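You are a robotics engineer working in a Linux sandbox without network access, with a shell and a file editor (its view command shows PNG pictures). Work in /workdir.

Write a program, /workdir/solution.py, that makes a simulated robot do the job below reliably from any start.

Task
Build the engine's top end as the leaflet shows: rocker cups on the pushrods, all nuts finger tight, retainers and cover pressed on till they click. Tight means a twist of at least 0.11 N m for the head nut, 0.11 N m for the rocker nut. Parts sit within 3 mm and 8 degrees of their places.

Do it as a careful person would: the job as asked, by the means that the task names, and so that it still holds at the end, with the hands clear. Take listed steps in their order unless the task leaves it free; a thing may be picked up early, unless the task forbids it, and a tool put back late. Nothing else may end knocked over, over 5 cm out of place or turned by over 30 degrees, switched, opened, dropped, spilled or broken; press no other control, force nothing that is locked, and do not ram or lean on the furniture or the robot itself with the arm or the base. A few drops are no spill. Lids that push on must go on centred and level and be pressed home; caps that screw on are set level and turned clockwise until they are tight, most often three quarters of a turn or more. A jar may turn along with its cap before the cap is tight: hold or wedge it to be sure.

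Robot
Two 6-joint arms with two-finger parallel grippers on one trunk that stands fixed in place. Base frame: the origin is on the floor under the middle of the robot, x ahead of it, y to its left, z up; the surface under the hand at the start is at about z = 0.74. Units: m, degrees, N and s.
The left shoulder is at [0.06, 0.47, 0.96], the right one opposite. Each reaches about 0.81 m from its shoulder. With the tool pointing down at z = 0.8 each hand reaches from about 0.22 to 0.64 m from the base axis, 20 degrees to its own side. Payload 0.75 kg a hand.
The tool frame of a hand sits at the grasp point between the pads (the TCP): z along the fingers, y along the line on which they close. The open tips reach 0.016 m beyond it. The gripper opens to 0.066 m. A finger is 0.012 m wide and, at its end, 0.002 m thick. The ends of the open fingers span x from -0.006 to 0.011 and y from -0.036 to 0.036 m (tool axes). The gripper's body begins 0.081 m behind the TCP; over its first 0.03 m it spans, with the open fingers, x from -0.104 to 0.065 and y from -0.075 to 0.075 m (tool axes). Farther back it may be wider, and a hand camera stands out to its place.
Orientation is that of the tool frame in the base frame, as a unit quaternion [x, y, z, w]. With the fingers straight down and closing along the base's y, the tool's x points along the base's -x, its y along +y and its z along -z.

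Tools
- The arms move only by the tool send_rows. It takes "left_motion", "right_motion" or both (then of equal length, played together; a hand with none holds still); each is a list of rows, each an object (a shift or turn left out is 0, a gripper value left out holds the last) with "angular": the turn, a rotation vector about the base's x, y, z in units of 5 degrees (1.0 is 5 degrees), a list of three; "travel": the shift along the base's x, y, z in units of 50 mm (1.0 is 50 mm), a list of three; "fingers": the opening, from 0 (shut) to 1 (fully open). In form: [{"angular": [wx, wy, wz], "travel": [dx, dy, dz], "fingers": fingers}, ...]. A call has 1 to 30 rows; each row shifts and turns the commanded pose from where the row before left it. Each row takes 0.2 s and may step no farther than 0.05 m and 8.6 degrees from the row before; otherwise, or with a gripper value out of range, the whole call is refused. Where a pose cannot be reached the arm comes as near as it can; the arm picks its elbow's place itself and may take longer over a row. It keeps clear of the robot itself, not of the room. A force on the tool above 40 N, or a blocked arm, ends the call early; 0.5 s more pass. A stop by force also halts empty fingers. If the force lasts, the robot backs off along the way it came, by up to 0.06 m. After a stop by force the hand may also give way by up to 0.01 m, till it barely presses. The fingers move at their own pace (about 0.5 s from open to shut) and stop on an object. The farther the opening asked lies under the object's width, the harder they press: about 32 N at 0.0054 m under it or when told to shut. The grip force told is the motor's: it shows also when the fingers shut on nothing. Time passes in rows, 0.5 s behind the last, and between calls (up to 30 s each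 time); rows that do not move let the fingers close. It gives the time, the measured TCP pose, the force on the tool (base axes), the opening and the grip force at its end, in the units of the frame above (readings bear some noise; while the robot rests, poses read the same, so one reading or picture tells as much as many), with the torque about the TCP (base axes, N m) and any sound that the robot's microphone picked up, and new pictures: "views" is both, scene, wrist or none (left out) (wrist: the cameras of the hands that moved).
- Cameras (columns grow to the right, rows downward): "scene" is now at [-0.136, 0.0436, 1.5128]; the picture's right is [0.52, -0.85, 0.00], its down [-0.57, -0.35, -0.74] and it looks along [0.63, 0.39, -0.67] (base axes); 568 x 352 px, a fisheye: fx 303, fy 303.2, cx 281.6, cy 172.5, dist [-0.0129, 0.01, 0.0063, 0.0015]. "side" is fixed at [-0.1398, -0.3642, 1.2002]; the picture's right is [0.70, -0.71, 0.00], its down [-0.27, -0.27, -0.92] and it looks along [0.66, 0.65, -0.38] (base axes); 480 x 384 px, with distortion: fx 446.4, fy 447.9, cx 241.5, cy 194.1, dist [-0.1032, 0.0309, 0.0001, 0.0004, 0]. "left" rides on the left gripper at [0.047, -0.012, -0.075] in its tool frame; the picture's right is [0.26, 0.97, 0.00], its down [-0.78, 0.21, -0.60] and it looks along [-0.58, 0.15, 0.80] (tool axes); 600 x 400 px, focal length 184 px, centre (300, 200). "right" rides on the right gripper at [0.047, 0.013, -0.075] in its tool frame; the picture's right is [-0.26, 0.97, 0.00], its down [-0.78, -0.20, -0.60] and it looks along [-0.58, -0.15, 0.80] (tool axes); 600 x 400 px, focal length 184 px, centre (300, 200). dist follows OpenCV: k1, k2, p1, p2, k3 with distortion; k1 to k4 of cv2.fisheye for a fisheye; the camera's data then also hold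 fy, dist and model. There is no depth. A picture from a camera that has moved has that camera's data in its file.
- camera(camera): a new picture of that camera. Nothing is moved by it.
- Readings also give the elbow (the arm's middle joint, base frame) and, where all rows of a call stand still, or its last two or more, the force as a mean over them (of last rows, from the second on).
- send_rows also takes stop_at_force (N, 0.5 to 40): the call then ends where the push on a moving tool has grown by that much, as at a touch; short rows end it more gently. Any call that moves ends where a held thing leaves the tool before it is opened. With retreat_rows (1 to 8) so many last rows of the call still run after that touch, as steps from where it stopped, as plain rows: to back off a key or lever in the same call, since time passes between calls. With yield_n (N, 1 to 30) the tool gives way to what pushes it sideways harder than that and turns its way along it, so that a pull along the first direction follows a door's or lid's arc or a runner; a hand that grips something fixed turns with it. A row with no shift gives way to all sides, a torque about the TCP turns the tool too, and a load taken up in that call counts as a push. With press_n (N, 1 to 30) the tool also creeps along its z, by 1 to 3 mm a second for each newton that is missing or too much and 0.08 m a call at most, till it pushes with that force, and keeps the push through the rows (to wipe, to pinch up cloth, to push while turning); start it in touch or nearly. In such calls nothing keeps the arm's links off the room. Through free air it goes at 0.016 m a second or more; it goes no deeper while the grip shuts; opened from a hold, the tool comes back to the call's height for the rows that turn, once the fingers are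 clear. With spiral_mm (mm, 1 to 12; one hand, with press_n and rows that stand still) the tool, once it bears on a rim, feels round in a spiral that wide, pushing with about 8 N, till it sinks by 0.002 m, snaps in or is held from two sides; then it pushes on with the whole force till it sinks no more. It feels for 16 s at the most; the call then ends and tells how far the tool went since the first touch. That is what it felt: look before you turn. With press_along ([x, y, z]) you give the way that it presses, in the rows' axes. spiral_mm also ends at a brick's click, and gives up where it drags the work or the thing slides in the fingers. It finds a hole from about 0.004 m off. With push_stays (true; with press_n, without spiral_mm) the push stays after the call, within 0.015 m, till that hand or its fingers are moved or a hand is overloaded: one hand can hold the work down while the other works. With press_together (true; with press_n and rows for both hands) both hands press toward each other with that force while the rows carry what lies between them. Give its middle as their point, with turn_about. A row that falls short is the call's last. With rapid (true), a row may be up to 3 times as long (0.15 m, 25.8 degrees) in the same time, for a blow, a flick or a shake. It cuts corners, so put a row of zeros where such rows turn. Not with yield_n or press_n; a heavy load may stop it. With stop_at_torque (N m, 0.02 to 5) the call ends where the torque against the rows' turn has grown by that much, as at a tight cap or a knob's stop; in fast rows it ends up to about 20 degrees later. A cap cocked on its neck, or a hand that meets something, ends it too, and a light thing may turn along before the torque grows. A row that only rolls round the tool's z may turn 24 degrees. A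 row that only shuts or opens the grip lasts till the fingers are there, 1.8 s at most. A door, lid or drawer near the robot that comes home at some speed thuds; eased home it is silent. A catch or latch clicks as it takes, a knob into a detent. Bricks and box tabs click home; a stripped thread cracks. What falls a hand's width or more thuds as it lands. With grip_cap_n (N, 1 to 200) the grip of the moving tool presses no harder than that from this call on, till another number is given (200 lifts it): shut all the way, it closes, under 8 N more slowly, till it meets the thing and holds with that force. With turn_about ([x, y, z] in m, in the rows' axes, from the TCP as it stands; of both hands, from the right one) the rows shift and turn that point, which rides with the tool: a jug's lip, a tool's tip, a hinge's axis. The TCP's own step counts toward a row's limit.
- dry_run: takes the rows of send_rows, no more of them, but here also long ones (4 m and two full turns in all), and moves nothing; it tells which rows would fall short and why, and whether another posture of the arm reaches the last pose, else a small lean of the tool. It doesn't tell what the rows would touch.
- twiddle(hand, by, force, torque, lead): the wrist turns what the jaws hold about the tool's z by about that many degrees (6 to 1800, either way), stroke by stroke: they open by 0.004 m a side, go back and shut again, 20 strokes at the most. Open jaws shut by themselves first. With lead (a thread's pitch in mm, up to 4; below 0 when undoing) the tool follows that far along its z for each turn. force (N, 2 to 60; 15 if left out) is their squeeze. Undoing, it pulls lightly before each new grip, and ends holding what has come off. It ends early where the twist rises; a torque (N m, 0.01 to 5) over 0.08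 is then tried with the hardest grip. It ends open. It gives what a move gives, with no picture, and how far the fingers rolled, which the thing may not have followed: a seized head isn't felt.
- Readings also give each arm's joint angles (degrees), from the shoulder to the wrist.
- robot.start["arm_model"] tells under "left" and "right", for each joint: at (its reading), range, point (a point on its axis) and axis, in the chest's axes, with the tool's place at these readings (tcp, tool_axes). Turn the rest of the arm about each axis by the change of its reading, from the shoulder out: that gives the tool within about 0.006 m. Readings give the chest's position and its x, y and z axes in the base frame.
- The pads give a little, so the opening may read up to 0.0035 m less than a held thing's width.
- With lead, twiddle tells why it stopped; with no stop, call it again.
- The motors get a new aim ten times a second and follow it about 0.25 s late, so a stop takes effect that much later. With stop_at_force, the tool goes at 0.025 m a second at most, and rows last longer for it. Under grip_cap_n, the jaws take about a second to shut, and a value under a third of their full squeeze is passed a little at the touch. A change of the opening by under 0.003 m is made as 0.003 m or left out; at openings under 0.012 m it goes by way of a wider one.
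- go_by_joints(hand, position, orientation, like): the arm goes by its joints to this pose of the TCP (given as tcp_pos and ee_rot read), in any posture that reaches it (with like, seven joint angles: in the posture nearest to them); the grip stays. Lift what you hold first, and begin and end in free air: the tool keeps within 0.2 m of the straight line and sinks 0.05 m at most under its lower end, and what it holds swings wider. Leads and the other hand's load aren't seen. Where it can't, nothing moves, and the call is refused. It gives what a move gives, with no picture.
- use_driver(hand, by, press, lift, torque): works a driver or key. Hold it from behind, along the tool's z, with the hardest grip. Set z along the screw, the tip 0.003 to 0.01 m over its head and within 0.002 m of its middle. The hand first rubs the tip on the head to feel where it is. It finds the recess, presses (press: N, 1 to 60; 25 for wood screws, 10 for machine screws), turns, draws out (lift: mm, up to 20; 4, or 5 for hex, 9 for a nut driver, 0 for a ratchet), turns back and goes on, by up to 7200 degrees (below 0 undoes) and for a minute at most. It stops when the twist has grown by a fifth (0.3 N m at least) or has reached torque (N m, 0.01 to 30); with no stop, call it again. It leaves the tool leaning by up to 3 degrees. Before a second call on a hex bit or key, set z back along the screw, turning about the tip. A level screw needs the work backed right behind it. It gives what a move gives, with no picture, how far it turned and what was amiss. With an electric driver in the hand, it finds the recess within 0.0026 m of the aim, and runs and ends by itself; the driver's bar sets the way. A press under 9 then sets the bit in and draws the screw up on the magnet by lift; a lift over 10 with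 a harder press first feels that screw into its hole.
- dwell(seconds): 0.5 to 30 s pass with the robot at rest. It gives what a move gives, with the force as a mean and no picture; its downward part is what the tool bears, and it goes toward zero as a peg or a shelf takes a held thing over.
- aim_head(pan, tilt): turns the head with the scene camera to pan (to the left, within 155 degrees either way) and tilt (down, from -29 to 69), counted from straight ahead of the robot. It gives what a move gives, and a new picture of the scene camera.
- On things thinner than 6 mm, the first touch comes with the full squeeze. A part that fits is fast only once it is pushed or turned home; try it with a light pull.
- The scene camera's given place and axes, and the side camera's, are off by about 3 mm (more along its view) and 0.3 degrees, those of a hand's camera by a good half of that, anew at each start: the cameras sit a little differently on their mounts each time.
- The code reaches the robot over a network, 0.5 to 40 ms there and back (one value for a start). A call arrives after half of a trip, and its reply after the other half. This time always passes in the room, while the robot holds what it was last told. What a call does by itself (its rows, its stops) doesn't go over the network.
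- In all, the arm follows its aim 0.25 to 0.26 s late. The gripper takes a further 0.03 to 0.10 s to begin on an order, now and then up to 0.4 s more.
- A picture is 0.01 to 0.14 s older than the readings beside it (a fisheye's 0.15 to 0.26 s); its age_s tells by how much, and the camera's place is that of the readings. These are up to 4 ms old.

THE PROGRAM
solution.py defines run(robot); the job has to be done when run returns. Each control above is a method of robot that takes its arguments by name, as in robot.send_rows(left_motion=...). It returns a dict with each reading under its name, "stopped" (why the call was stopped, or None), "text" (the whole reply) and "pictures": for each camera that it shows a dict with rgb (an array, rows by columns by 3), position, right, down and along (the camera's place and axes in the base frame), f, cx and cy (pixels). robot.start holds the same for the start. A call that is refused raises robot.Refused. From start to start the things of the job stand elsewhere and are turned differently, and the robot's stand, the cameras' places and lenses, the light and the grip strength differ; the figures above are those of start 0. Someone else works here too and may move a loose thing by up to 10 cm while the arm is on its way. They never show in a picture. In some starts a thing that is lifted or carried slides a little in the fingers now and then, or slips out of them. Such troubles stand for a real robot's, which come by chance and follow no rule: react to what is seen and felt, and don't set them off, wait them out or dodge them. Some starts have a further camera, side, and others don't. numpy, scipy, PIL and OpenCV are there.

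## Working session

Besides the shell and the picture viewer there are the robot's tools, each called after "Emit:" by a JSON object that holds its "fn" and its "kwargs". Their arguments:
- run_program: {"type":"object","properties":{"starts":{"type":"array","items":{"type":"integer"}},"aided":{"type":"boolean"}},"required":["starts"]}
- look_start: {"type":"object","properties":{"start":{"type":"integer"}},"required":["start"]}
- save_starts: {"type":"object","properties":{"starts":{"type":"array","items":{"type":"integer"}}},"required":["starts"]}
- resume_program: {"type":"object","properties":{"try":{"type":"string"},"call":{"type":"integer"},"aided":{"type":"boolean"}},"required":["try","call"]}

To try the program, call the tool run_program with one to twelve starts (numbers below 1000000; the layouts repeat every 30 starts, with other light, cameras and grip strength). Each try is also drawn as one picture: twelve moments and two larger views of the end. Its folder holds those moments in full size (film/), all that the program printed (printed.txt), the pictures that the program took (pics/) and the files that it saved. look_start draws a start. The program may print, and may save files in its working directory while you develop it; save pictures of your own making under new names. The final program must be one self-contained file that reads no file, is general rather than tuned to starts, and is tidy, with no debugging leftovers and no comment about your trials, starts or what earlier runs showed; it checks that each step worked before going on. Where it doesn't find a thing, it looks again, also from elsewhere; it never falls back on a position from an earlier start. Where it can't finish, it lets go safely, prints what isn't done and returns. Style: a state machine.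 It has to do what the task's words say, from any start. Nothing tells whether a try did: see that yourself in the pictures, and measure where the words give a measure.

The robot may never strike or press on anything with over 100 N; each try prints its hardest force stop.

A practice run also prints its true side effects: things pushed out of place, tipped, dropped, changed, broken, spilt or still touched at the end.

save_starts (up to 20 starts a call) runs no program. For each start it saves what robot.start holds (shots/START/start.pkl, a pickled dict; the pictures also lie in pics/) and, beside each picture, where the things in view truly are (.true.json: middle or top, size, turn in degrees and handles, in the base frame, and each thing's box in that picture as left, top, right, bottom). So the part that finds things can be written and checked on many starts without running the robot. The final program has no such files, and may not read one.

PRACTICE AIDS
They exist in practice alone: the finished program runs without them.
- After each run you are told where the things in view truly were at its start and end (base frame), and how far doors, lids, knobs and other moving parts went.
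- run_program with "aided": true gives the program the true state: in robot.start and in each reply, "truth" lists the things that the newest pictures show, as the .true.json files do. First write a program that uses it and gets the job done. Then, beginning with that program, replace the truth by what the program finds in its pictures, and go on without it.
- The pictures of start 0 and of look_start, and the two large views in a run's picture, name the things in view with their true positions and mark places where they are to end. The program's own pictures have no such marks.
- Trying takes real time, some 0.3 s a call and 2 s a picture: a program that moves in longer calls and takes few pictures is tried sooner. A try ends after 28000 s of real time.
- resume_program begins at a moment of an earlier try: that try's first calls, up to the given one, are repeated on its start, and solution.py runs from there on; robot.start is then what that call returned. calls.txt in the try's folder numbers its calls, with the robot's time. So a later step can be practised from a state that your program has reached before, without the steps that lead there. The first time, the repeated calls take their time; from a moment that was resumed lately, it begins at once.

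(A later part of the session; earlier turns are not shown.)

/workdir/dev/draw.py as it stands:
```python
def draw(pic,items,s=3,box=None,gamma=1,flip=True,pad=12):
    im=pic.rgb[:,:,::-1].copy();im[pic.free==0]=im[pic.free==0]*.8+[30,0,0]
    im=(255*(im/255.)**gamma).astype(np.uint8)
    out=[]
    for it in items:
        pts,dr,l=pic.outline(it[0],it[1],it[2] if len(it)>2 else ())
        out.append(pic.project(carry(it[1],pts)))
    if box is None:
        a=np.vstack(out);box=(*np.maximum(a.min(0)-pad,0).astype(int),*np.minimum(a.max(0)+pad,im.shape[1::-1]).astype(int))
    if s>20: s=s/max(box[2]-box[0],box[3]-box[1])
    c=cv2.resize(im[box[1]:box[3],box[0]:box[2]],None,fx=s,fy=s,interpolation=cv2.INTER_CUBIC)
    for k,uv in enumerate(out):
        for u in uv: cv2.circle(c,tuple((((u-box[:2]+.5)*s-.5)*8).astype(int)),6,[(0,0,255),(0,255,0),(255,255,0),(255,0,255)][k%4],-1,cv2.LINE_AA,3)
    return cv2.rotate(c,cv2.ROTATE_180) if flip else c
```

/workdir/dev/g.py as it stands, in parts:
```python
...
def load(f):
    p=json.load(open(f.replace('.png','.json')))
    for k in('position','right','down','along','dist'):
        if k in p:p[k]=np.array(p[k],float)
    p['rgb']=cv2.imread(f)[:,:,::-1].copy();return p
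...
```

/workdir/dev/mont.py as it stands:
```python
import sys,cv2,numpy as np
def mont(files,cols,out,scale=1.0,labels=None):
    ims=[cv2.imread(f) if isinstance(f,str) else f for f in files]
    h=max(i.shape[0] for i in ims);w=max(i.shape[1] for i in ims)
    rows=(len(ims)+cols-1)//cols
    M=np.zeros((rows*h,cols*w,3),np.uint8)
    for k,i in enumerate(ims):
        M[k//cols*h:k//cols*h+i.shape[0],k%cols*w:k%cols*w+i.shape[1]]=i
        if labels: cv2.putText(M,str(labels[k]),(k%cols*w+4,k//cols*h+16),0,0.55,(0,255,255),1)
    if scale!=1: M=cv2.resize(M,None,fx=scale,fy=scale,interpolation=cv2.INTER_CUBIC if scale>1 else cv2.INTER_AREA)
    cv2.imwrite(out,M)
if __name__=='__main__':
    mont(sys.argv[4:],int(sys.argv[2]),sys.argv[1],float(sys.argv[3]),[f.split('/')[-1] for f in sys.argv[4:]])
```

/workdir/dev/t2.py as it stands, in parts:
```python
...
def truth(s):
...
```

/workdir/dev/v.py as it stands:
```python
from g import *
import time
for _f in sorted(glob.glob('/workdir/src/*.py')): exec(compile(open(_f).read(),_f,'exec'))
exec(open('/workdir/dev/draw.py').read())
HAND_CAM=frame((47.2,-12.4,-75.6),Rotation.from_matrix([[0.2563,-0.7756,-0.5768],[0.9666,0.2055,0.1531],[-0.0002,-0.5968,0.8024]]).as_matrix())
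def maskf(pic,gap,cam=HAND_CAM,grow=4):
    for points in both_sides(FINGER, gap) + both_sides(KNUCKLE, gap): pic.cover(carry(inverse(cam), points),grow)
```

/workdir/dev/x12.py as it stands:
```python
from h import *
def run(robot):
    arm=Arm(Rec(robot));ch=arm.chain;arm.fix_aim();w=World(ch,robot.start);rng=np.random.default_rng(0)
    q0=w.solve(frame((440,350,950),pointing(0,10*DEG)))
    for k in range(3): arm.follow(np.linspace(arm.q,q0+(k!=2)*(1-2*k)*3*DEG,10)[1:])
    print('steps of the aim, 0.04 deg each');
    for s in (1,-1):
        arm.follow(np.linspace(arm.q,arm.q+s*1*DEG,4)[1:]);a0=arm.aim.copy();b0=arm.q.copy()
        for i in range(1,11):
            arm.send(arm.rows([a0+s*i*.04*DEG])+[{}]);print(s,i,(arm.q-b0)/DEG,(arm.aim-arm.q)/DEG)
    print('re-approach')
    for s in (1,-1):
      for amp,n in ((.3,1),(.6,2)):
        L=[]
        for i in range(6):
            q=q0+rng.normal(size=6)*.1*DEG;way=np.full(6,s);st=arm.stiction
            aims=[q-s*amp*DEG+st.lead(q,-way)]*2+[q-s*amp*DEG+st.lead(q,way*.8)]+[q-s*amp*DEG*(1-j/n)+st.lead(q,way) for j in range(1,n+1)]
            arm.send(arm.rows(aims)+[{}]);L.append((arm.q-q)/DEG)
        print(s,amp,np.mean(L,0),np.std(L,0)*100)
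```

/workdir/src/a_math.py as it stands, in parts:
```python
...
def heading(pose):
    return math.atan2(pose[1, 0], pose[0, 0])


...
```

View /workdir/start0/pics/000_scene.png

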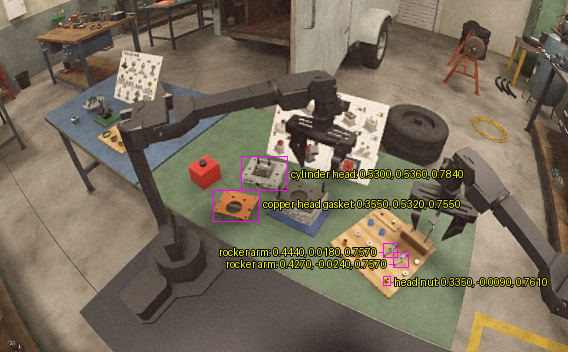

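```bash
cd /workdir; ls runs/023_start0 runs/023_start0/film; cut -c1-220 runs/023_start0/printed.txt | head -50; cut -c1-300 runs/022_start0/printed.txt | grep -A1 twiddle | head -30; ls runs/01[2-5]*/printed.txt
```

```text
runs/023_start0:
calls.pkl
calls.txt
ck_0336_1245.10.pkl
film
film.png
ov_0320.pkl
ov_0321.pkl
ov_0322.pkl
ov_0323.pkl
ov_0324.pkl
ov_0325.pkl
ov_0326.pkl
ov_0327.pkl
ov_0328.pkl
ov_0329.pkl
ov_0330.pkl
ov_0331.pkl
ov_0332.pkl
ov_0333.pkl
ov_0334.pkl
ov_0335.pkl
ov_0337.pkl
ov_0338.pkl
ov_0340.pkl
ov_0341.pkl
pics
printed.txt
solution.py

runs/023_start0/film:
00_836s.png
01_907s.png
02_907s.png
03_955s.png
04_1007s.png
05_1007s.png
06_1079s.png
07_1079s.png
08_1188s.png
09_1256s.png
10_1256s.png
11_1272s.png
resumed /workdir/runs/022_start0/ck_0319_1216.20.pkl
  320 t1218 line err [-1.   1.9 -1.4] [ 0.3  0.2 -0.1] F[ 1. -1.  0.] gap 27.0/32N block:0.66 cover:0.86 head:0.93 held [ 2.3  0.  91.6] [ 70.  165.7   0.1] 
   OFF 72 [-2.3 -1.4 70.5] [  0.5   0.4 179.9]
  321 t1219 line err [-0.7 -0.  -0.1] [ 0.3  0.1 -0.2] F[ 1.  0. -1.] gap 27.0/32N block:0.65 cover:0.88 head:0.94 held [ 2.3  0.  91.6] [ 70.  165.7   0.1] 
   OFF 60 [-0.4 -0.9 59.8] [  0.4   0.2 179.8]
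  322 t1221 line err [-0.4 -0.2 -0.1] [ 0.3  0.2 -0.2] F[1. 1. 1.] gap 27.0/33N block:0.65 cover:0.88 head:0.95 held [ 2.3  0.1 91.6] [ 70.  165.7   0. ] 
   OFF 45 [-0.3 -0.7 44.9] [  0.5   0.3 179.8]
  323 t1223 line err [ 0.5  0.5 -0.4] [ 0.3 -0.1 -0.2] F[ 0. -1.  0.] gap 27.0/32N block:0.63 cover:0.89 head:0.94 held [ 2.4  0.1 91.6] [ 70.  165.8   0. ] 
   OFF 30 [-0.9  0.6 29.6] [  0.4  -0.1 179.8]
  324 t1225 line err [0.1 0.6 0.2] [ 0.2 -0.2 -0.3] F[ 0.  0. -1.] gap 27.0/31N block:0.26 cover:0.87 head:0.92 held [ 2.4  0.1 91.6] [ 70.  165.8  -0. ] 
   OFF 18 [-0.9  0.4 18.2] [  0.3  -0.3 179.7]
  325 t1226 line err [ 1.  -0.1  1.4] [ 0.2 -0.3 -0.3] F[ 1. -1. -0.] gap 27.0/32N block:0.21 cover:0.85 head:0.95 held [ 2.4  0.1 91.6] [ 70.  165.8  -0. ] 
   OFF 12 [-0.2  1.4 13.3] [  0.3  -0.5 179.7]
  326 t1228 line err [ 0.7 -0.2 -0.2] [ 0.4  0.1 -0.4] F[ 1.  1. -1.] gap 27.0/32N block:0.19 cover:0.89 head:0.93 held [ 2.4  0.1 91.6] [ 70.  165.8  -0. ] 
   OFF 10 [-0.3  0.5  9.8] [  0.6   0.2 179.6]
  327 t1229 line err [ 0.8 -0.3  1.6] [ 0.3 -0.  -0.5] F[ 5. -2. -2.] gap 27.0/32N block:0.17 cover:0.89 head:0.94 held [ 2.3  0.1 91.6] [ 70.  165.8  -0. ] 
   OFF 7 [-0.2  0.9  8.6] [  0.5  -0.  179.5]
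  328 t1231 line err [ 0.1 -0.1 -0.3] [ 0.3 -0.1 -0.4] F[-1.  0.  2.] gap 27.0/32N cover:0.90 head:0.91 held [ 2.3  0.1 91.6] [ 70.  165.8  -0. ] 
   OFF 4 [-0.3  0.3  3.7] [  0.4  -0.2 179.6]
  329 t1232 line err [ 0.3 -0.1 -0.9] [ 0.5  0.5 -0.4] F[-3.  1.  0.] gap 27.0/32N cover:0.87 head:0.92 held [ 2.4  0.1 91.6] [ 70.  165.8  -0. ] 
   OFF 1 [-0.6 -0.3  0.1] [  0.7   0.7 179.6]
  330 t1233 line err [-0.3  0.1  2.5] [ 0.2 -0.4 -0.4] F[ 4. -1.  1.] gap 27.0/32N cover:0.86 head:0.92 held [ 2.4  0.1 91.6] [ 70.  165.8  -0. ] 
   OFF -2 [-0.3  0.2  0.5] [  0.3  -0.6 179.6]
  331 t1236 send_rows F[-0.  1. 10.] gap 27.0/32N [0.28, 0.6, 0.0] None cover:0.82 head:0.92 left_mean force: [0.75, -0.11, 8.11]
   OFF 10 [-0.4  1.5 -0.1] [ -0.   -2.3 179.6]
  332 t1238 send_rows F[-1.  1. 14.] gap 27.4/32N [0.33, 0.79, 0.05] None cover:0.78 head:0.92 left_mean force: [-1.61, 0.63, 13.85]
   OFF 15 [-0.   2.2 -0.2] [ -0.3  -3.1 179.6]
  333 t1240 send_rows F[-1.  1. 20.] gap 27.4/32N [0.47, 1.09, 0.04] None cover:0.68 head:0.94 left_mean force: [-2.36, 1.07, 18.53] | heard: snap
   OFF 20 [ 0.5  4.4 -0.6] [ -0.7  -4.5 179.6]
  334 t1242 fingers  F[-0.  0.  0.] gap 42.5/0N cover:0.87 head:0.92  left_mean force: [1.67, -1.17, 4.02]
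   OFF open [-0.2  0.9 -1.1] [  0.1  -0.5 179.6]
  335 t1244 line err [ 0.1 -0.1 -4. ] [ 0.  -0.   0.1] F[-1.  0. -2.] gap 42.5/0N block:0.62 cover:0.88 head:0.95  
   OFF after [-0.2  0.7 -1.1] [  0.1  -0.4 179.7]
== ck 336 
  337 t1249 travel err [ 0.4 -0.1  1.6] [-0.5 -0.5  0.8] F[-0. -0.  2.] gap 65.9/0N block:0.69 tray:0.69 cover:0.51 head:0.68  
   OFF  [-0.3  0.8 -0.9] [  0.1  -0.4 179.6]
  338 t1256 travel err [-0.9 -0.4 -1.1] [ 0.2 -0.1 -0.3] F[-3. -2.  0.] gap 65.9/0N block:0.60 cover:0.61 head:0.81  
   OFF  [-0.2  0.6 -0.7] [  0.1  -0.3 179.7]
  340 t1266 travel err [ 0.7  0.1 -0.8] [-0.3 -0.   0.2] F[ 0. -1.  1.] gap 65.9/0N block:0.66 cover:0.54 head:0.73  
   OFF  [-0.1  0.7 -0.8] [  0.1  -0.3 179.7]
  341 t1272 travel err [-1.4 -0.2  3.1] [-0.2 -0.3 -0. ] F[ 0. -0. -1.] gap 65.9/0N block:0.68 tray:0.79 cover:0.74 head:0.65  
   OFF  [-0.1  0.8 -0.9] [  0.   -0.2 179.8]
  292 t907 twiddle F[-0.  0. -1.] gap 22.3/0N [-0.01, 0.12, -0.01] None block:0.78 tray:0.53 head:0.65 rockern:0.62 left_mean force: [-0.4, -0.05, 0.75] | fingers rolled: 1050.0 | strokes: 7
[  16.12   14.11   96.77   -1.38   69.59 -150.28]
--
  294 t955 twiddle F[ 1. -1.  0.] gap 22.3/0N [-0.04, -0.02, 0.0] None block:0.66 tray:0.66 head:0.69 rockern:0.59 left_mean force: [0.25, 0.01, -0.12] | fingers rolled: 720.0 | strokes: 5
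[  16.08   14.19   97.29   -1.34   68.91 -148.2 ]
--
  296 t1007 twiddle F[1. 0. 1.] gap 42.1/0N [0.05, 0.06, -0.04] the twist at the wrist rose to the torque asked for block:0.48 tray:0.64 head:0.69 rockern:0.61 left_mean force: [0.12, 0.0, 0.46] | fingers rolled: 488.0 | strokes: 5 | stopped: the twist at the wrist rose to the torque asked for
[ 16.1   14.87  96.77  -1.9   69.54 -84.39]
--
  304 t1079 twiddle F[ 0.  0. -1.] gap 22.3/0N [-0.03, -0.08, 0.0] None block:0.71 tray:0.60 head:0.66 rockern:0.62 rockern:0.67 left_mean force: [-0.89, 0.35, -0.77] | fingers rolled: 1050.0 | strokes: 7
[  21.73   16.39   94.28   -1.5    69.39 -145.71]
--
  306 t1126 twiddle F[ 0.  0. -0.] gap 22.3/0N [0.03, 0.04, 0.03] None block:0.63 tray:0.66 head:0.66 rockern:0.60 rockern:0.53 left_mean force: [0.63, -0.36, -0.7] | fingers rolled: 720.0 | strokes: 5
[  21.58   16.53   94.59   -1.55   68.83 -143.72]
--
  308 t1188 twiddle F[-1.  0. -1.] gap 42.1/0N [-0.01, -0.1, 0.01] the twist at the wrist rose to the torque asked for block:0.64 tray:0.66 head:0.66 rockern:0.53 rockern:0.58 left_mean force: [-0.67, 0.28, -0.55] | fingers rolled: 512.0 | strokes: 6 | stopped: the twist at the wrist rose to the tor
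[ 21.72  17.    92.44  -0.89  71.44 -70.8 ]
runs/012_start0/printed.txt
runs/013_start0/printed.txt
runs/014_start0/printed.txt
runs/015_start0/printed.txt
```

```bash
cd /workdir; for r in 011 012 013 014 015; do echo "#### $r"; cut -c1-200 runs/${r}_start0/printed.txt | head -42; done | head -130; python3 - <<'E'
import pickle,numpy as np
R=pickle.load(open('tmp/lay.pkl','rb'))
import math
for s in range(30):
    print(s,' '.join('%s(%d,%d,%d r%d)'%(k[:3],p[0,3],p[1,3],math.degrees(math.atan2(p[1,0],p[0,0])),math.hypot(p[0,3]-60,p[1,3]-470)) for k,p in R[s].items() if p is not None and k!='leaflet'))
E
```

```text
#### 011
resumed /workdir/runs/009_start0/ck_0056_156.80.pkl
  58 t165 travel err [ 0.1 -0.9 -0.9] [ 0.1 -0.3  0.1] F[ 1. -0.  1.] gap 65.9/0N cover:0.64 head:0.73  
  59 t167 line err [1.  0.9 1.1] [ 0.2  0.  -0.8] F[1. 1. 2.] gap 65.9/0N head:0.70  
  60 t170 line err [ 0.7 -0.4  1.7] [ 0.2 -0.1 -0.7] F[0. 0. 1.] gap 65.9/0N head:0.60  
  61 t172 fingers  F[-1.  0.  6.] gap 55.8/32N   left_mean force: [-1.33, 0.47, 4.58]
  62 t174 line err [ 1.3 -0.5 -3.1] [-0.   0.3  0.1] F[  0.   0. -13.] gap 55.8/32N head:0.60 held [24.  -0.1 53.5] [ 111.7 -111.9  -28. ] 
grip 90.0 28.0 [ -5.87  22.99 112.07 -13.9   17.69  19.21] [-0.09 -4.38 -0.82  0.08 -0.21 -0.6 ]
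== ck 62 picked
  63 t179 travel err [ 1.6 -0.7  0.5] [-0.2 -0.1  0.2] F[  4.  -2. -10.] gap 55.8/32N tray:0.55 head:0.57 held [24.1 -0.1 53.5] [ 111.6 -111.9  -28. ] 
  64 t181 line err [-0.3 -0.1 -3.3] [ 0.1  0.3 -0.1] F[ 1. -1. -7.] gap 55.8/32N tray:0.52 head:0.56 held [24.1 -0.1 53.5] [ 111.5 -111.9  -28. ] 
== ck 64 carried
[[ 0.03  0.    0.    0.1   0.    0.  ]
 [ 0.23 -1.1  -0.5   0.52  0.42  0.1 ]
 [-0.5   0.19 -0.03  0.45 -0.03  0.02]
 [-0.11 -0.11 -0.69  0.13  0.04  0.21]
 [ 0.03 -0.16 -0.77  0.32  0.   -0.06]
 [-0.18 -0.    0.    0.26 -0.    0.  ]] [[ 0.26  0.1   0.29  1.31 -0.27 -0.2 ]
 [ 0.   -0.1  -0.04 -0.01 -0.15  0.  ]
 [ 0.01  0.02 -0.04 -0.04 -0.   -0.01]]
   OFF  [ 0.1 -0.7 41.4] [-0.4  0.1 -0.1]
  65 t182 line err [-0.1 -0.2 -2.1] [ 0.1  0.4 -0.1] F[  2.  -2. -12.] gap 55.8/32N tray:0.52 head:0.56 held [24.1 -0.1 53.5] [ 111.5 -112.   -28. ] 
   OFF 4.5 [ 0.1 -0.5 41.1] [-0.4  0.1 -0.1]
  66 t184 line err [ 0.  -0.6  0.6] [-0.1 -0.  -0.1] F[ 1. -0. -7.] gap 55.8/32N tray:0.53 head:0.56 held [24.1 -0.1 53.5] [ 111.5 -112.   -28. ] 
   OFF 34.7 [ 0.6  0.  35.3] [ 0.  -0.1 -0.1]
  67 t186 line err [-0.4 -1.2  1.5] [-0.3 -0.1 -0.2] F[ 1. -1. -7.] gap 55.8/32N tray:0.54 head:0.58 held [24.1 -0.1 53.5] [ 111.5 -112.   -28. ] 
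   OFF 25.700000000000003 [ 1.4 -0.3 27.2] [ 0.1 -0.3 -0.2]
  68 t188 line err [-0.3 -1.3  1.8] [-0.2 -0.2 -0.2] F[ 2. -2. -7.] gap 55.8/32N tray:0.52 head:0.57 held [24.1 -0.1 53.5] [ 111.5 -112.   -28. ] 
   OFF 16.700000000000003 [ 1.5 -0.1 18.5] [ 0.2 -0.2 -0.2]
  69 t190 line err [-0.1 -1.5  2.3] [-0.3 -0.4 -0.2] F[-0. -3. -6.] gap 55.8/32N tray:0.55 head:0.57 held [24.1 -0.1 53.5] [ 111.4 -112.   -28. ] 
   OFF 7.700000000000003 [ 1.8  0.2 10. ] [ 0.4 -0.3 -0.2]
  70 t208 send_rows F[ 6. -1.  4.] gap 55.8/32N [0.38, -0.09, 0.12] None block:0.33 tray:0.54 head:0.44 left_mean force: [1.83, 1.15, 0.16] | the left tool went since the first touch: [-0.0018, -0.001
   OFF spiral [ 2.4  0.2 -3.5] [1.6 0.1 0.7]
  71 t210 fingers  F[-1. -1.  1.] gap 65.9/0N   left_mean force: [0.03, -0.05, 0.17]
  72 t211 line err [-2.1  0.1  8.1] [-0.4 -0.7  0.6] F[-0. -1. -1.] gap 65.9/0N tray:0.56 head:0.67  
   OFF after [ 1.6 -0.9 -1.4] [-0.3  0.1 -0.2]
== ck 73 done
#### 012
resumed /workdir/runs/011_start0/ck_0062_174.40.pkl
  63 t178 line err [-1.6 -2.  -0.1] [-0.2 -0.1 -0.5] F[  0.  -1. -12.] gap 55.8/32N   
  64 t183 line err [-3.3 -1.6 -3.3] [-0.2  0.5  0. ] F[-3. -2. -9.] gap 55.8/32N   
r 470
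65 q [-28.39  13.05 109.6   -1.07  29.31  -0.09] lead -3.00 tau 5.2 G 7.86 11.97 
66 q [-28.41  12.95 109.41  -1.08  29.61  -0.09] lead -4.41 tau 5.9 G 7.86 11.97 
67 q [-28.42  11.02 109.38  -0.91  29.69  -0.31] lead -4.07 tau 5.6 G 7.71 11.84 
68 q [-28.45   8.96 109.29  -0.72  29.8   -0.51] lead -3.94 tau 5.4 G 7.55 11.69 
  69 t193 line err [ 1.1 -0.5  0.3] [-0.  -0.1 -0.3] F[-3. -1. -9.] gap 55.8/32N   
r 490
70 q [-28.28  16.35 104.56  -0.91  30.99  -0.32] lead -2.99 tau 5.4 G 8.36 12.65 
71 q [-28.26  16.15 104.46  -1.01  31.28  -0.21] lead -4.30 tau 6.0 G 8.35 12.64 
72 q [-28.25  14.21 104.46  -1.    31.28  -0.18] lead -4.06 tau 5.4 G 8.21 12.51 
73 q [-28.24  12.07 104.52  -1.1   31.23  -0.09] lead -3.86 tau 5.2 G 8.03 12.34 
  74 t203 line err [ 0.4  0.5 -0.2] [-0.   0.1 -0.1] F[ -4.  -3. -10.] gap 55.8/32N   
r 510
75 q [-28.52  19.7   99.38  -0.77  33.01  -0.67] lead -3.01 tau 5.2 G 8.86 13.32 
76 q [-28.53  19.63  99.29  -1.    33.17  -0.2 ] lead -4.44 tau 5.9 G 8.86 13.32 
77 q [-28.54  17.9   99.3   -1.    33.21  -0.21] lead -4.27 tau 5.8 G 8.73 13.21 
78 q [-28.56  16.21  99.3   -0.99  33.1   -0.19] lead -4.30 tau 5.5 G 8.60 13.09 
  79 t213 line err [-1.8  0.2  0.3] [0.  0.  0.1] F[ -4.  -2. -10.] gap 55.8/32N   
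r 530
80 q [-28.41  22.56  94.4   -1.09  34.91  -0.08] lead -3.02 tau 5.9 G 9.30 13.92 
81 q [-28.4   22.47  94.33  -1.07  34.91  -0.07] lead -4.41 tau 6.2 G 9.29 13.92 
82 q [-28.4   22.39  94.16  -1.08  35.08  -0.08] lead -5.92 tau 6.9 G 9.29 13.93 
83 q [-28.41  22.3   94.09  -1.09  35.08  -0.  ] lead -5.90 tau 6.9 G 9.29 13.93 
  84 t222 line err [-1.1  0.4 -0.4] [ 0.1 -0.2 -0. ] F[ -4.  -3. -10.] gap 55.8/32N   
r 550
85 q [-28.44  25.99  89.06  -0.99  36.87  -0.19] lead -2.97 tau 6.2 G 9.77 14.56 
86 q [-28.45  25.94  88.87  -1.02  36.89  -0.22] lead -4.44 tau 6.5 G 9.77 14.57 
87 q [-28.47  25.85  88.77  -0.91  36.98  -0.28] lead -5.92 tau 7.0 G 9.77 14.57 
88 q [-28.45  25.74  88.73  -0.94  37.02  -0.23] lead -5.88 tau 7.0 G 9.76 14.57 
  89 t231 line err [0.8 1.1 0.6] [ 0.  -0.2 -0. ] F[ -5.  -3. -11.] gap 55.8/32N   
r 570
90 q [-28.41  29.89  82.1   -0.99  40.11  -0.19] lead -3.00 tau 6.0 G 10.30 15.29 
91 q [-28.39  29.81  82.01  -0.99  40.1   -0.22] lead -4.42 tau 6.3 G 10.30 15.29 
92 q [-28.4   29.73  81.96  -0.99  40.18  -0.22] lead -5.93 tau 6.8 G 10.30 15.29 
93 q [-28.39  29.69  81.84  -1.01  40.18  -0.22] lead -5.96 tau 6.9 G 10.30 15.30 
#### 013
resumed /workdir/runs/011_start0/ck_0062_174.40.pkl
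  63 t178 line err [-1.6 -2.  -0.1] [-0.2 -0.1 -0.5] F[  0.  -1. -12.] gap 55.8/32N   
  64 t184 line err [-0.9 -1.2 -0.9] [-0.2  0.4 -0.1] F[ -4.  -2. -10.] gap 55.8/32N   
r 550 1.2 2 [-28.27  26.27  88.72  -1.1   37.48  -0.02]
65 q [-28.27  26.19  88.34  -1.09  37.42  -0.01] lead -5.93 tau 6.7 G 9.81 14.62 
    [-28.39  26.13  88.67  -0.8   37.39  -0.5 ] None
    [-28.45  26.04  88.29  -0.69  37.69  -0.61] None
  68 t191 line err [ 0.3 -0.5  0.2] [-0.2  0.3 -0.2] F[-2. -1. -9.] gap 55.8/32N   
r 550 2 2 [-28.34  26.39  88.31  -0.81  37.71  -0.41]
69 q [-28.36  26.36  88.3   -0.79  37.8   -0.42] lead -5.97 tau 6.5 G 9.82 14.62 
    [-28.52  26.27  88.57  -0.52  37.9   -0.89] None
    [-28.53  26.16  89.55  -0.38  37.4   -1.06] None
  72 t198 line err [ 0.1  0.4 -0.9] [-0.2  0.1  0.1] F[-5. -2. -9.] gap 55.8/31N   
r 550 2 4 [-28.41  26.41  88.58  -0.9   37.18  -0.1 ]
73 q [-28.35  26.4   88.49  -1.01  37.21   0.09] lead -5.99 tau 6.6 G 9.82 14.62 
    [-28.35  26.31  88.06  -1.01  37.06   0.1 ] None
    [-28.37  26.21  87.11  -0.71  37.61  -0.32] None
  76 t204 line err [ 0.7  1.9 -0.2] [-0.3  0.2 -0.1] F[-0. -1. -8.] gap 55.8/32N   
r 550 3 4 [-28.57  26.65  87.96  -0.68  37.75  -0.58]
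77 q [-28.59  26.64  88.41  -0.67  37.79  -0.59] lead -5.99 tau 6.1 G 9.83 14.62 
    [-28.6   26.52  88.51  -0.6   37.79  -0.61] None
    [-28.7   26.36  88.12  -0.91  37.63  -0.32] None
  80 t213 line err [0.5 1.2 1.5] [-0.1  0.  -0.3] F[-6. -2. -9.] gap 55.8/32N   
r 590 2 2 [-28.5   33.65  75.68  -0.74  42.78  -0.64]
81 q [-28.53  33.62  75.66  -0.7   42.78  -0.68] lead -5.97 tau 6.7 G 10.78 15.93 
    [-28.62  33.71  76.58  -0.61  42.8   -0.81] stopped in row 8 (left hand): the arm was blocked; the commanded pose is now the measured one
    [-28.61  34.21  75.48  -0.51  43.58  -0.83] stopped in row 6 (left hand): the arm was blocked; the commanded pose is now the measured one
  84 t220 line err [-0.9  1.1 -9. ] [-0.2  0.   0.4] F[  9.   4. -14.] gap 55.8/32N   stops so far: 2
r 590 3 4 [-28.46  34.2   76.81  -1.09  41.19   0.33]
85 q [-28.4   34.17  76.8   -1.11  41.2    0.49] lead -5.96 tau 6.7 G 10.78 15.93 
    [-28.36  34.43  79.05  -1.13  40.96   0.47] stopped in row 5 (left hand): the arm was blocked; the commanded pose is now the measured one
    [-28.25  34.68  78.34  -1.19  41.28   0.8 ] stopped in row 11 (left hand): the arm was blocked; the commanded pose is now the measured one
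head:0.59
#### 014
resumed /workdir/runs/011_start0/ck_0073_212.30.pkl
Traceback (most recent call last):
  File "/workdir/dev/x5.py", line 6, in run
    b.pick(job);print('grip',b.grip.yaw/DEG,b.grip.tilt/DEG,arm.q/DEG);save(b,'picked');b.carry(job);save(b,'carried')
    ~~~~~~^^^^^
  File "/workdir/src/k_work.py", line 58, in pick
    hand.travel(raised(grip.tool(world.pose(thing)), rise + kind.height - kind.low), grip.opening)
    ~~~~~~~~~~~^^^^^^^^^^^^^^^^^^^^^^^^^^^^^^^^^^^^^^^^^^^^^^^^^^^^^^^^^^^^^^^^^^^^^^^^^^^^^^^^^^^
  File "/workdir/dev/h.py", line 44, in g
    r=f(s,*a,**k);w=s.world
  File "/workdir/src/h_hand.py", line 136, in travel
    raise Trouble("the arm was stopped on its way")
v.Trouble: the arm was stopped on its way
#### 015
resumed /workdir/runs/011_start0/ck_0073_212.30.pkl
0 blo(457,335,-90 r420) tra(365,65,-111 r506) gas(356,526,-76 r301) cov(403,706,83 r416) hea(415,-313,0 r860)
1 blo(801,977,154 r898) tra(371,66,-115 r509) gas(350,585,-85 r312) cov(507,749,56 r527) hea(470,-308,0 r879)
2 blo(454,329,-90 r418) tra(313,119,-108 r431) gas(329,561,-113 r284) cov(532,707,50 r528) hea(391,-324,89 r860)
3 blo(502,337,-90 r461) tra(375,41,-82 r531) gas(428,558,-105 r378) cov(530,714,60 r530) hea(586,557,-86 r533)
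4 blo(455,340,-90 r415) tra(326,115,-92 r443) gas(320,485,-121 r261) cov(321,670,127 r329) hea(588,-307,0 r940)
5 blo(450,339,-90 r411) tra(330,111,-109 r448) gas(290,497,-92 r231) cov(454,701,93 r456) hea(492,534,-83 r436)
6 blo(454,341,-90 r415) tra(362,97,-109 r479) gas(332,548,-105 r283) cov(468,714,83 r476) hea(501,539,-111 r447)
7 blo(443,341,-89 r404) tra(337,103,-98 r459) gas(305,480,-107 r245) cov(421,748,88 r456) hea(509,574,117 r461)
8 blo(442,335,-90 r405) tra(318,72,-79 r474) gas(293,492,-81 r234) cov(525,715,130 r526) hea(501,542,-123 r447)
9 blo(458,335,-90 r420) tra(323,110,-94 r446) gas(346,529,-54 r293) cov(509,748,70 r528) hea(534,562,-89 r483)
10 blo(455,344,-90 r415) tra(389,63,-99 r522) gas(333,514,-66 r276) cov(388,760,115 r438) hea(521,574,-114 r472)
11 blo(502,339,-90 r461) tra(373,56,-105 r519) gas(353,563,-93 r307) cov(406,748,86 r444) hea(522,574,-74 r473)
12 blo(393,390,-89 r343) tra(297,101,-96 r438) gas(235,542,-92 r189) cov(479,792,119 r529) hea(396,-253,0 r798)
13 blo(449,335,-90 r412) tra(302,109,-87 r434) gas(319,488,-73 r260) cov(316,646,56 r311) hea(564,-317,90 r935)
14 blo(453,337,-90 r414) tra(341,68,-89 r490) gas(386,550,-68 r336) cov(494,715,56 r499) hea(405,-319,89 r861)
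15 blo(457,340,-90 r417) tra(355,51,-86 r512) gas(313,545,-74 r264) cov(292,704,83 r330) hea(538,567,-87 r488)
16 blo(442,338,-90 r404) tra(357,95,-104 r478) gas(300,577,-101 r263) cov(384,758,93 r434) hea(503,564,-100 r453)
17 blo(740,908,89 r809) tra(338,120,-101 r447) gas(305,464,-93 r245) cov(495,747,55 r516) hea(465,-317,89 r885)
18 blo(447,334,-90 r410) tra(325,99,-93 r456) gas(352,513,-95 r295) cov(319,659,58 r321) hea(577,-320,-90 r944)
19 blo(459,348,-89 r417) tra(322,127,-113 r431) gas(308,568,-102 r267) cov(310,730,60 r361) hea(461,-311,90 r878)
20 blo(449,338,-89 r410) tra(295,109,-101 r430) gas(322,547,-91 r273) cov(376,751,108 r423) hea(493,542,-107 r439)
21 blo(674,906,89 r753) tra(319,88,-92 r461) gas(324,509,-104 r267) cov(399,677,84 r397) hea(404,-323,89 r864)
22 blo(458,341,-89 r418) tra(373,6,-62 r559) gas(328,480,-117 r268) cov(366,632,123 r346) hea(399,-310,90 r850)
23 blo(506,338,-92 r465) tra(343,78,-83 r483) gas(375,550,-67 r325) cov(606,707,75 r596) hea(436,-316,89 r872)
24 blo(446,338,-90 r408) tra(367,96,-119 r483) gas(314,583,-75 r278) cov(459,762,57 r494) hea(404,-299,0 r843)
25 blo(507,344,-89 r464) tra(380,60,-87 r519) gas(419,522,-60 r363) cov(513,720,94 r517) hea(437,-311,90 r868)
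26 blo(457,337,-89 r419) tra(344,31,-63 r522) gas(319,501,-109 r261) cov(357,651,54 r348) hea(505,578,-93 r459)
27 blo(446,340,-90 r407) tra(341,106,-91 r459) gas(305,522,-107 r251) cov(360,757,115 r415) hea(403,-301,0 r844)
28 blo(458,343,-89 r417) tra(373,102,-113 r483) gas(308,459,-85 r249) cov(318,741,122 r375) hea(586,-302,0 r935)
29 blo(452,336,-90 r414) tra(370,106,-116 r478) gas(310,550,-99 r263) cov(318,707,93 r351) hea(421,-314,89 r863)
```

```bash
cd /workdir/dev; cat t2.py | head -20; python3 - <<'E'
from v import *
from t2 import truth
for s in (3,23,25,14,15,9,11,1,17,21):
    o=truth(s)
    print(s,' '.join('%s(%d,%d,%d r%d)'%(k[:4],p[0,3],p[1,3],heading(p)/DEG,math.hypot(p[0,3]-60,p[1,3]-470)) for k,p in o.items()))
E
python3 - <<'E'
import cv2,numpy as np
ims=[cv2.resize(cv2.imread('/workdir/shots/%d/pics/000_scene.png'%s)[90:290,150:470],None,fx=2,fy=2,interpolation=cv2.INTER_CUBIC) for s in (3,23,25,14)]
cv2.imwrite('/workdir/tmp/m.png',np.vstack([np.hstack(ims[:2]),np.hstack(ims[2:])]))
E
```

```text
from par import *
p1=pickle.load(open('../tmp/p1.pkl','rb'));p2=pickle.load(open('../tmp/p2.pkl','rb'))
P=list(p1.values() if isinstance(p1,dict) else p1)+list(p2.values() if isinstance(p2,dict) else p2)
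G,H,B,C,T=P
def truth(s):
    th=json.load(open(f'../shots/{s}/pics/000_scene.true.json'))['things']
    for c in('left','right','side'):
        f=f'../shots/{s}/pics/000_{c}.true.json'
        if os.path.exists(f): th+=json.load(open(f))['things']
    o={}
    for t in th:
        c=np.array(t['centre'])*1000;y=t['yaw']*DEG
        if 'gasket' in t['name']: o['gasket']=flat(c[0],c[1],756,y)
        if t['name']=='cylinder head': o['head']=flat(c[0],c[1],771.5,y)@flat(0,4)
    n=np.unique(np.array([t['centre'] for t in th if t['name']=='head nut']),axis=0)
    if len(n)==4:
        c=n.mean(0)*1000;d=n[n[:,1].argmin()]-n[n[:,1].argmax()];o['tray']=flat(c[0],c[1],750,math.atan2(d[1],d[0]))
    return o
if __name__=='__main__':
  for s in range(30):
3 gask(433,564,-105 r384) head(596,566,-87 r545) tray(378,44,-83 r531)
23 gask(374,550,-67 r324) head(603,522,-91 r546) tray(343,77,-83 r484)
25 gask(417,518,-59 r360) head(579,526,-86 r523) tray(377,56,-87 r521)
14 gask(383,550,-68 r332) head(558,558,-97 r506) tray(339,69,-89 r488)
15 gask(313,544,-74 r263) head(541,570,-88 r492) tray(356,52,-86 r512)
9 gask(337,532,-55 r283) head(528,567,-90 r477) tray(315,111,-93 r439)
11 gask(355,565,-94 r309) head(529,579,-75 r482) tray(376,55,-105 r521)
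1 gask(357,589,-86 r319) head(529,540,-101 r475) tray(376,68,-115 r511)
17 gask(309,468,-93 r249) head(499,522,-117 r442) tray(340,122,-101 r446)
21 gask(319,517,-104 r263) head(475,555,-90 r423) tray(317,95,-91 r454)
```

View /workdir/tmp/m.png

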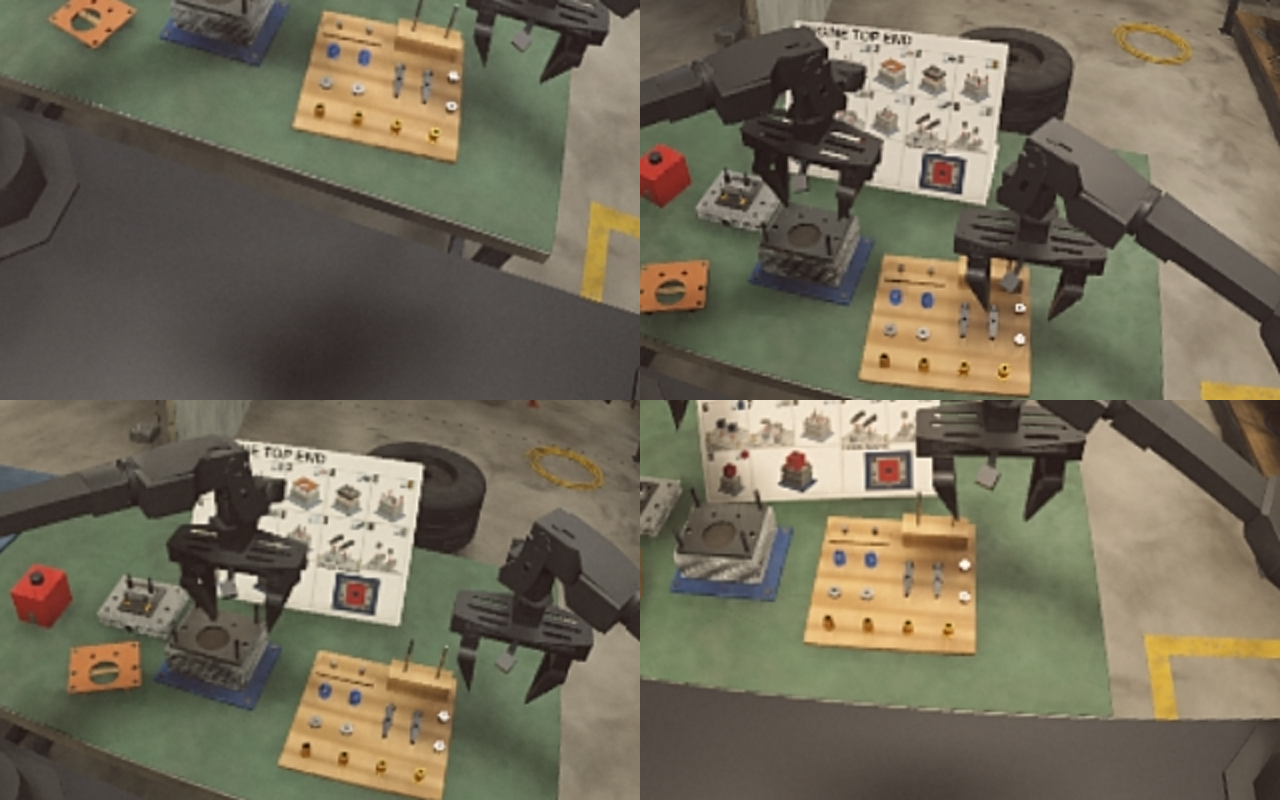

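```bash
cd /workdir; python3 - <<'E'
import cv2,numpy as np,glob
f=sorted(glob.glob('/workdir/runs/023_start0/film/*'))
a=cv2.imread(f[-1]);print(a.shape)
cv2.imwrite('/workdir/tmp/m.png',a)
E
ls runs/009_start0 runs/010_start0 | head -80 | tr '\n' ' '; cut -c1-200 runs/009_start0/printed.txt | head -40
```

```text
(400, 640, 3)
runs/009_start0: calls.pkl calls.txt ck_0046_136.00.pkl ck_0048_142.70.pkl ck_0056_156.80.pkl ck_0061_170.80.pkl film film.png ov_0042.pkl ov_0043.pkl ov_0044.pkl ov_0046.pkl ov_0047.pkl ov_0048.pkl ov_0049.pkl ov_0050.pkl ov_0051.pkl ov_0052.pkl ov_0053.pkl ov_0054.pkl ov_0056.pkl ov_0057.pkl ov_0058.pkl ov_0059.pkl ov_0061.pkl ov_0062.pkl pics printed.txt solution.py  runs/010_start0: calls.pkl calls.txt film film.png pics printed.txt solution.py resumed /workdir/runs/008_start0/ck_0040_120.00.pkl
  42 t128 travel err [-1.3 -0.5 -0.7] [0.3 0.  0. ] F[1. 0. 1.] gap 48.6/0N block:0.71 tray:0.45 gasket:0.93 head:0.82  
  43 t130 line err [ 0.6 -0.6  0.1] [ 0.4 -0.  -0.6] F[-3. -1.  2.] gap 48.6/0N block:0.67 tray:0.43 gasket:0.87 head:0.79  
  44 t132 line err [ 0.5  0.2 -0.4] [ 0.4  0.1 -0.6] F[0. 0. 1.] gap 48.6/0N block:0.73 tray:0.46 gasket:0.86 head:0.71  
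  45 t134 fingers  F[ 0. -1.  4.] gap 38.9/13N   left_mean force: [0.15, 0.11, 2.35]
  46 t136 line err [-0.5  0.4 -2.8] [0.2 0.1 0.1] F[-1.  1. -4.] gap 38.9/12N block:0.68 tray:0.42 gasket:0.85 head:0.83 held [  2.6 -32.3  11.7] [  0.6 179.6   0.5] 
grip 0.0 0.0
== ck 46 picked
  47 t141 travel err [-1.1  0.3 -0.8] [ 0.1  0.4 -0. ] F[-4.  1. -2.] gap 38.9/12N block:0.58 tray:0.62 gasket:0.74 held [  2.6 -32.3  11.7] [  0.6 179.6   0.5] 
  48 t143 line err [ 0.9 -0.6  0.4] [-0.   0.1 -0.1] F[1. 0. 0.] gap 38.9/12N block:0.68 tray:0.59 gasket:0.77 held [  2.6 -32.3  11.7] [  0.6 179.6   0.6] 
== ck 48 carried
   OFF  [ 0.5  0.9 47.1] [-0.1 -0.  -0.1]
  49 t144 line err [-0.1 -0.3 -1.8] [ 0.1  0.6 -0.1] F[-0. -1. -0.] gap 38.9/12N tray:0.59 gasket:0.79 held [  2.6 -32.3  11.7] [  0.6 179.6   0.6] 
   OFF 4.5 [ 0.3 -0.1 43.7] [-0.6  0.1 -0.1]
  50 t146 line err [-0.2 -1.3 -0.9] [-0.3 -0.  -0.1] F[ 0. -0.  0.] gap 38.9/12N block:0.56 tray:0.59 gasket:0.78 held [  2.6 -32.3  11.8] [  0.6 179.6   0.7] 
   OFF 36.7 [ 1.2 -0.2 35.7] [ 0.  -0.3 -0.1]
  51 t148 line err [-0.4 -1.  -0.5] [-0.3 -0.1 -0.1] F[ 1. -0.  1.] gap 38.9/12N block:0.43 tray:0.58 gasket:0.80 held [  2.6 -32.3  11.8] [  0.6 179.6   0.7] 
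   OFF 27.700000000000003 [ 0.9 -0.3 27.1] [ 0.1 -0.3 -0.1]
  52 t149 line err [-0.6  0.1  0.4] [-0.3 -0.3 -0.1] F[ 1. -0.  0.] gap 38.9/12N block:0.47 tray:0.59 gasket:0.79 held [  2.6 -32.3  11.8] [  0.6 179.6   0.7] 
   OFF 18.700000000000003 [-0.2 -0.4 18.9] [ 0.4 -0.3 -0.1]
  53 t151 line err [ 1.3 -0.9 -0.2] [-0.3 -0.4 -0.3] F[-2.  1.  0.] gap 38.9/12N block:0.49 tray:0.58 gasket:0.85 held [  2.6 -32.3  11.8] [  0.6 179.6   0.7] 
   OFF 9.700000000000003 [0.6 1.4 9.3] [ 0.4 -0.3 -0.3]
  54 t153 line err [ 1.3 -0.8  1.2] [-0.2  0.  -0.3] F[-4.  2.  2.] gap 38.9/12N block:0.54 tray:0.58 gasket:0.88 held [  2.6 -32.3  11.8] [  0.6 179.6   0.7] 
   OFF 3.5 [0.6 1.3 4.7] [-0.  -0.2 -0.3]
  55 t155 fingers  F[ 1.  0. -0.] gap 49.7/0N   left_mean force: [0.12, -0.07, 1.17]
  56 t157 line err [-1.6  0.1  1.2] [-0.2 -0.4 -0. ] F[-0. -0. -2.] gap 49.7/0N block:0.58 tray:0.59 gasket:0.80  
   OFF after [0.9 1.  0.6] [-0.9 -0.2 -0.2]
== ck 56 done
  57 t162 travel err [ 1.  -0.   1.7] [ 0.1 -0.5 -0.4] F[ 1. -0.  1.] gap 25.6/0N head:0.77  
  58 t163 line err [ 1.9 -0.  -0.2] [ 0.1  0.  -0.4] F[ 1. -1.  2.] gap 25.6/0N head:0.73  
  59 t167 line err [0.1 0.  1. ] [ 0.1 -0.  -0.4] F[1. 1. 1.] gap 25.6/0N head:0.65  
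  60 t168 fingers  F[ 2. -1.  7.] gap 15.8/32N   left_mean force: [1.66, -0.13, 4.17]
  61 t171 line err [-10.4  -1.3 -25.9] [-0.4  3.2  0.1] F[  2.   0. -14.] gap 15.8/32N head:0.65 held [ 1.2  0.4 56. ] [  0.3 179.6  -0.6] 
grip 0.0 0.0
== ck 61 picked
Traceback (most recent call last):
```

View /workdir/tmp/m.png

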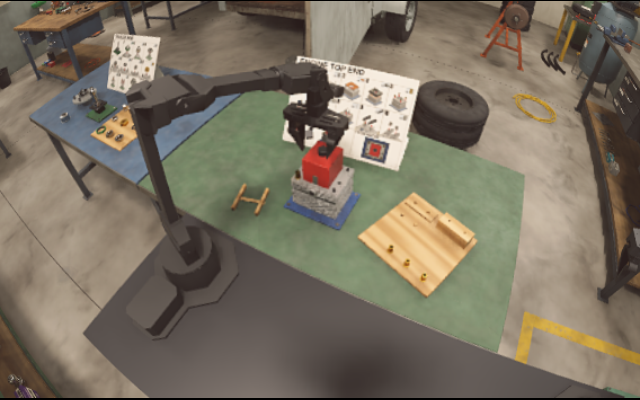

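```bash
cd /workdir; df -h . | tail -1; du -sh runs; ls -la runs/023_start0/pics | head -12; ls runs/023_start0/pics | wc -l; head -5 runs/023_start0/calls.txt | cut -c1-200; tail -5 runs/023_start0/calls.txt | cut -c1-200; cat runs/023_start0/pics/$(ls runs/023_start0/pics | grep json | tail -1); cat solution.py; free -m; cat dev/g.py | head -12
```

```text
/dev/vda        252G  2.2G   79G   3% /
609M	runs
total 7148
drwxr-xr-x 2 agent agent   4096 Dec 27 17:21 .
drwxr-xr-x 4 agent agent   4096 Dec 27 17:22 ..
-rw-r--r-- 1 agent agent    195 Jan  1  1970 383_left.json
-rw-r--r-- 1 agent agent 338560 Jan  1  1970 383_left.png
-rw-r--r-- 1 agent agent    197 Jan  1  1970 384_left.json
-rw-r--r-- 1 agent agent 338982 Jan  1  1970 384_left.png
-rw-r--r-- 1 agent agent    198 Jan  1  1970 385_left.json
-rw-r--r-- 1 agent agent 336067 Jan  1  1970 385_left.png
-rw-r--r-- 1 agent agent    196 Jan  1  1970 386_left.json
-rw-r--r-- 1 agent agent 337566 Jan  1  1970 386_left.png
-rw-r--r-- 1 agent agent    199 Jan  1  1970 387_left.json
42
1 4.0 s send_rows
2 4.8 s go_by_joints
3 8.4 s send_rows
4 9.5 s aim_head
5 20.6 s camera
337 1249.1 s send_rows
338 1255.9 s send_rows
339 1263.0 s send_rows
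340 1266.3 s send_rows
341 1271.8 s send_rows
{"position": [0.367, 0.3274, 1.05], "right": [-0.2534, 0.9673, 0.0091], "down": [0.7695, 0.1958, 0.6079], "along": [0.5862, 0.161, -0.794], "f": 184.4, "cx": 300.0, "cy": 200.0, "age_s": 0.039}import sys
sys.path.insert(0,'/workdir/dev')
from x12 import run
               total        used        free      shared  buff/cache   available
Mem:            3984         317        3712          13         157        3667
Swap:              0           0           0
import pickle,numpy as np,cv2,json,glob,os
from scipy.spatial.transform import Rotation as Rot
from mont import mont
np.set_printoptions(precision=4,suppress=True,linewidth=160)
def load(f):
    p=json.load(open(f.replace('.png','.json')))
    for k in('position','right','down','along','dist'):
        if k in p:p[k]=np.array(p[k],float)
    p['rgb']=cv2.imread(f)[:,:,::-1].copy();return p
def ray(p,u,v):
    K=np.array([[p['f'],0,p['cx']],[0,p.get('fy',p['f']),p['cy']],[0,0,1]])
    pt=np.array([[[u,v]]],float)
```

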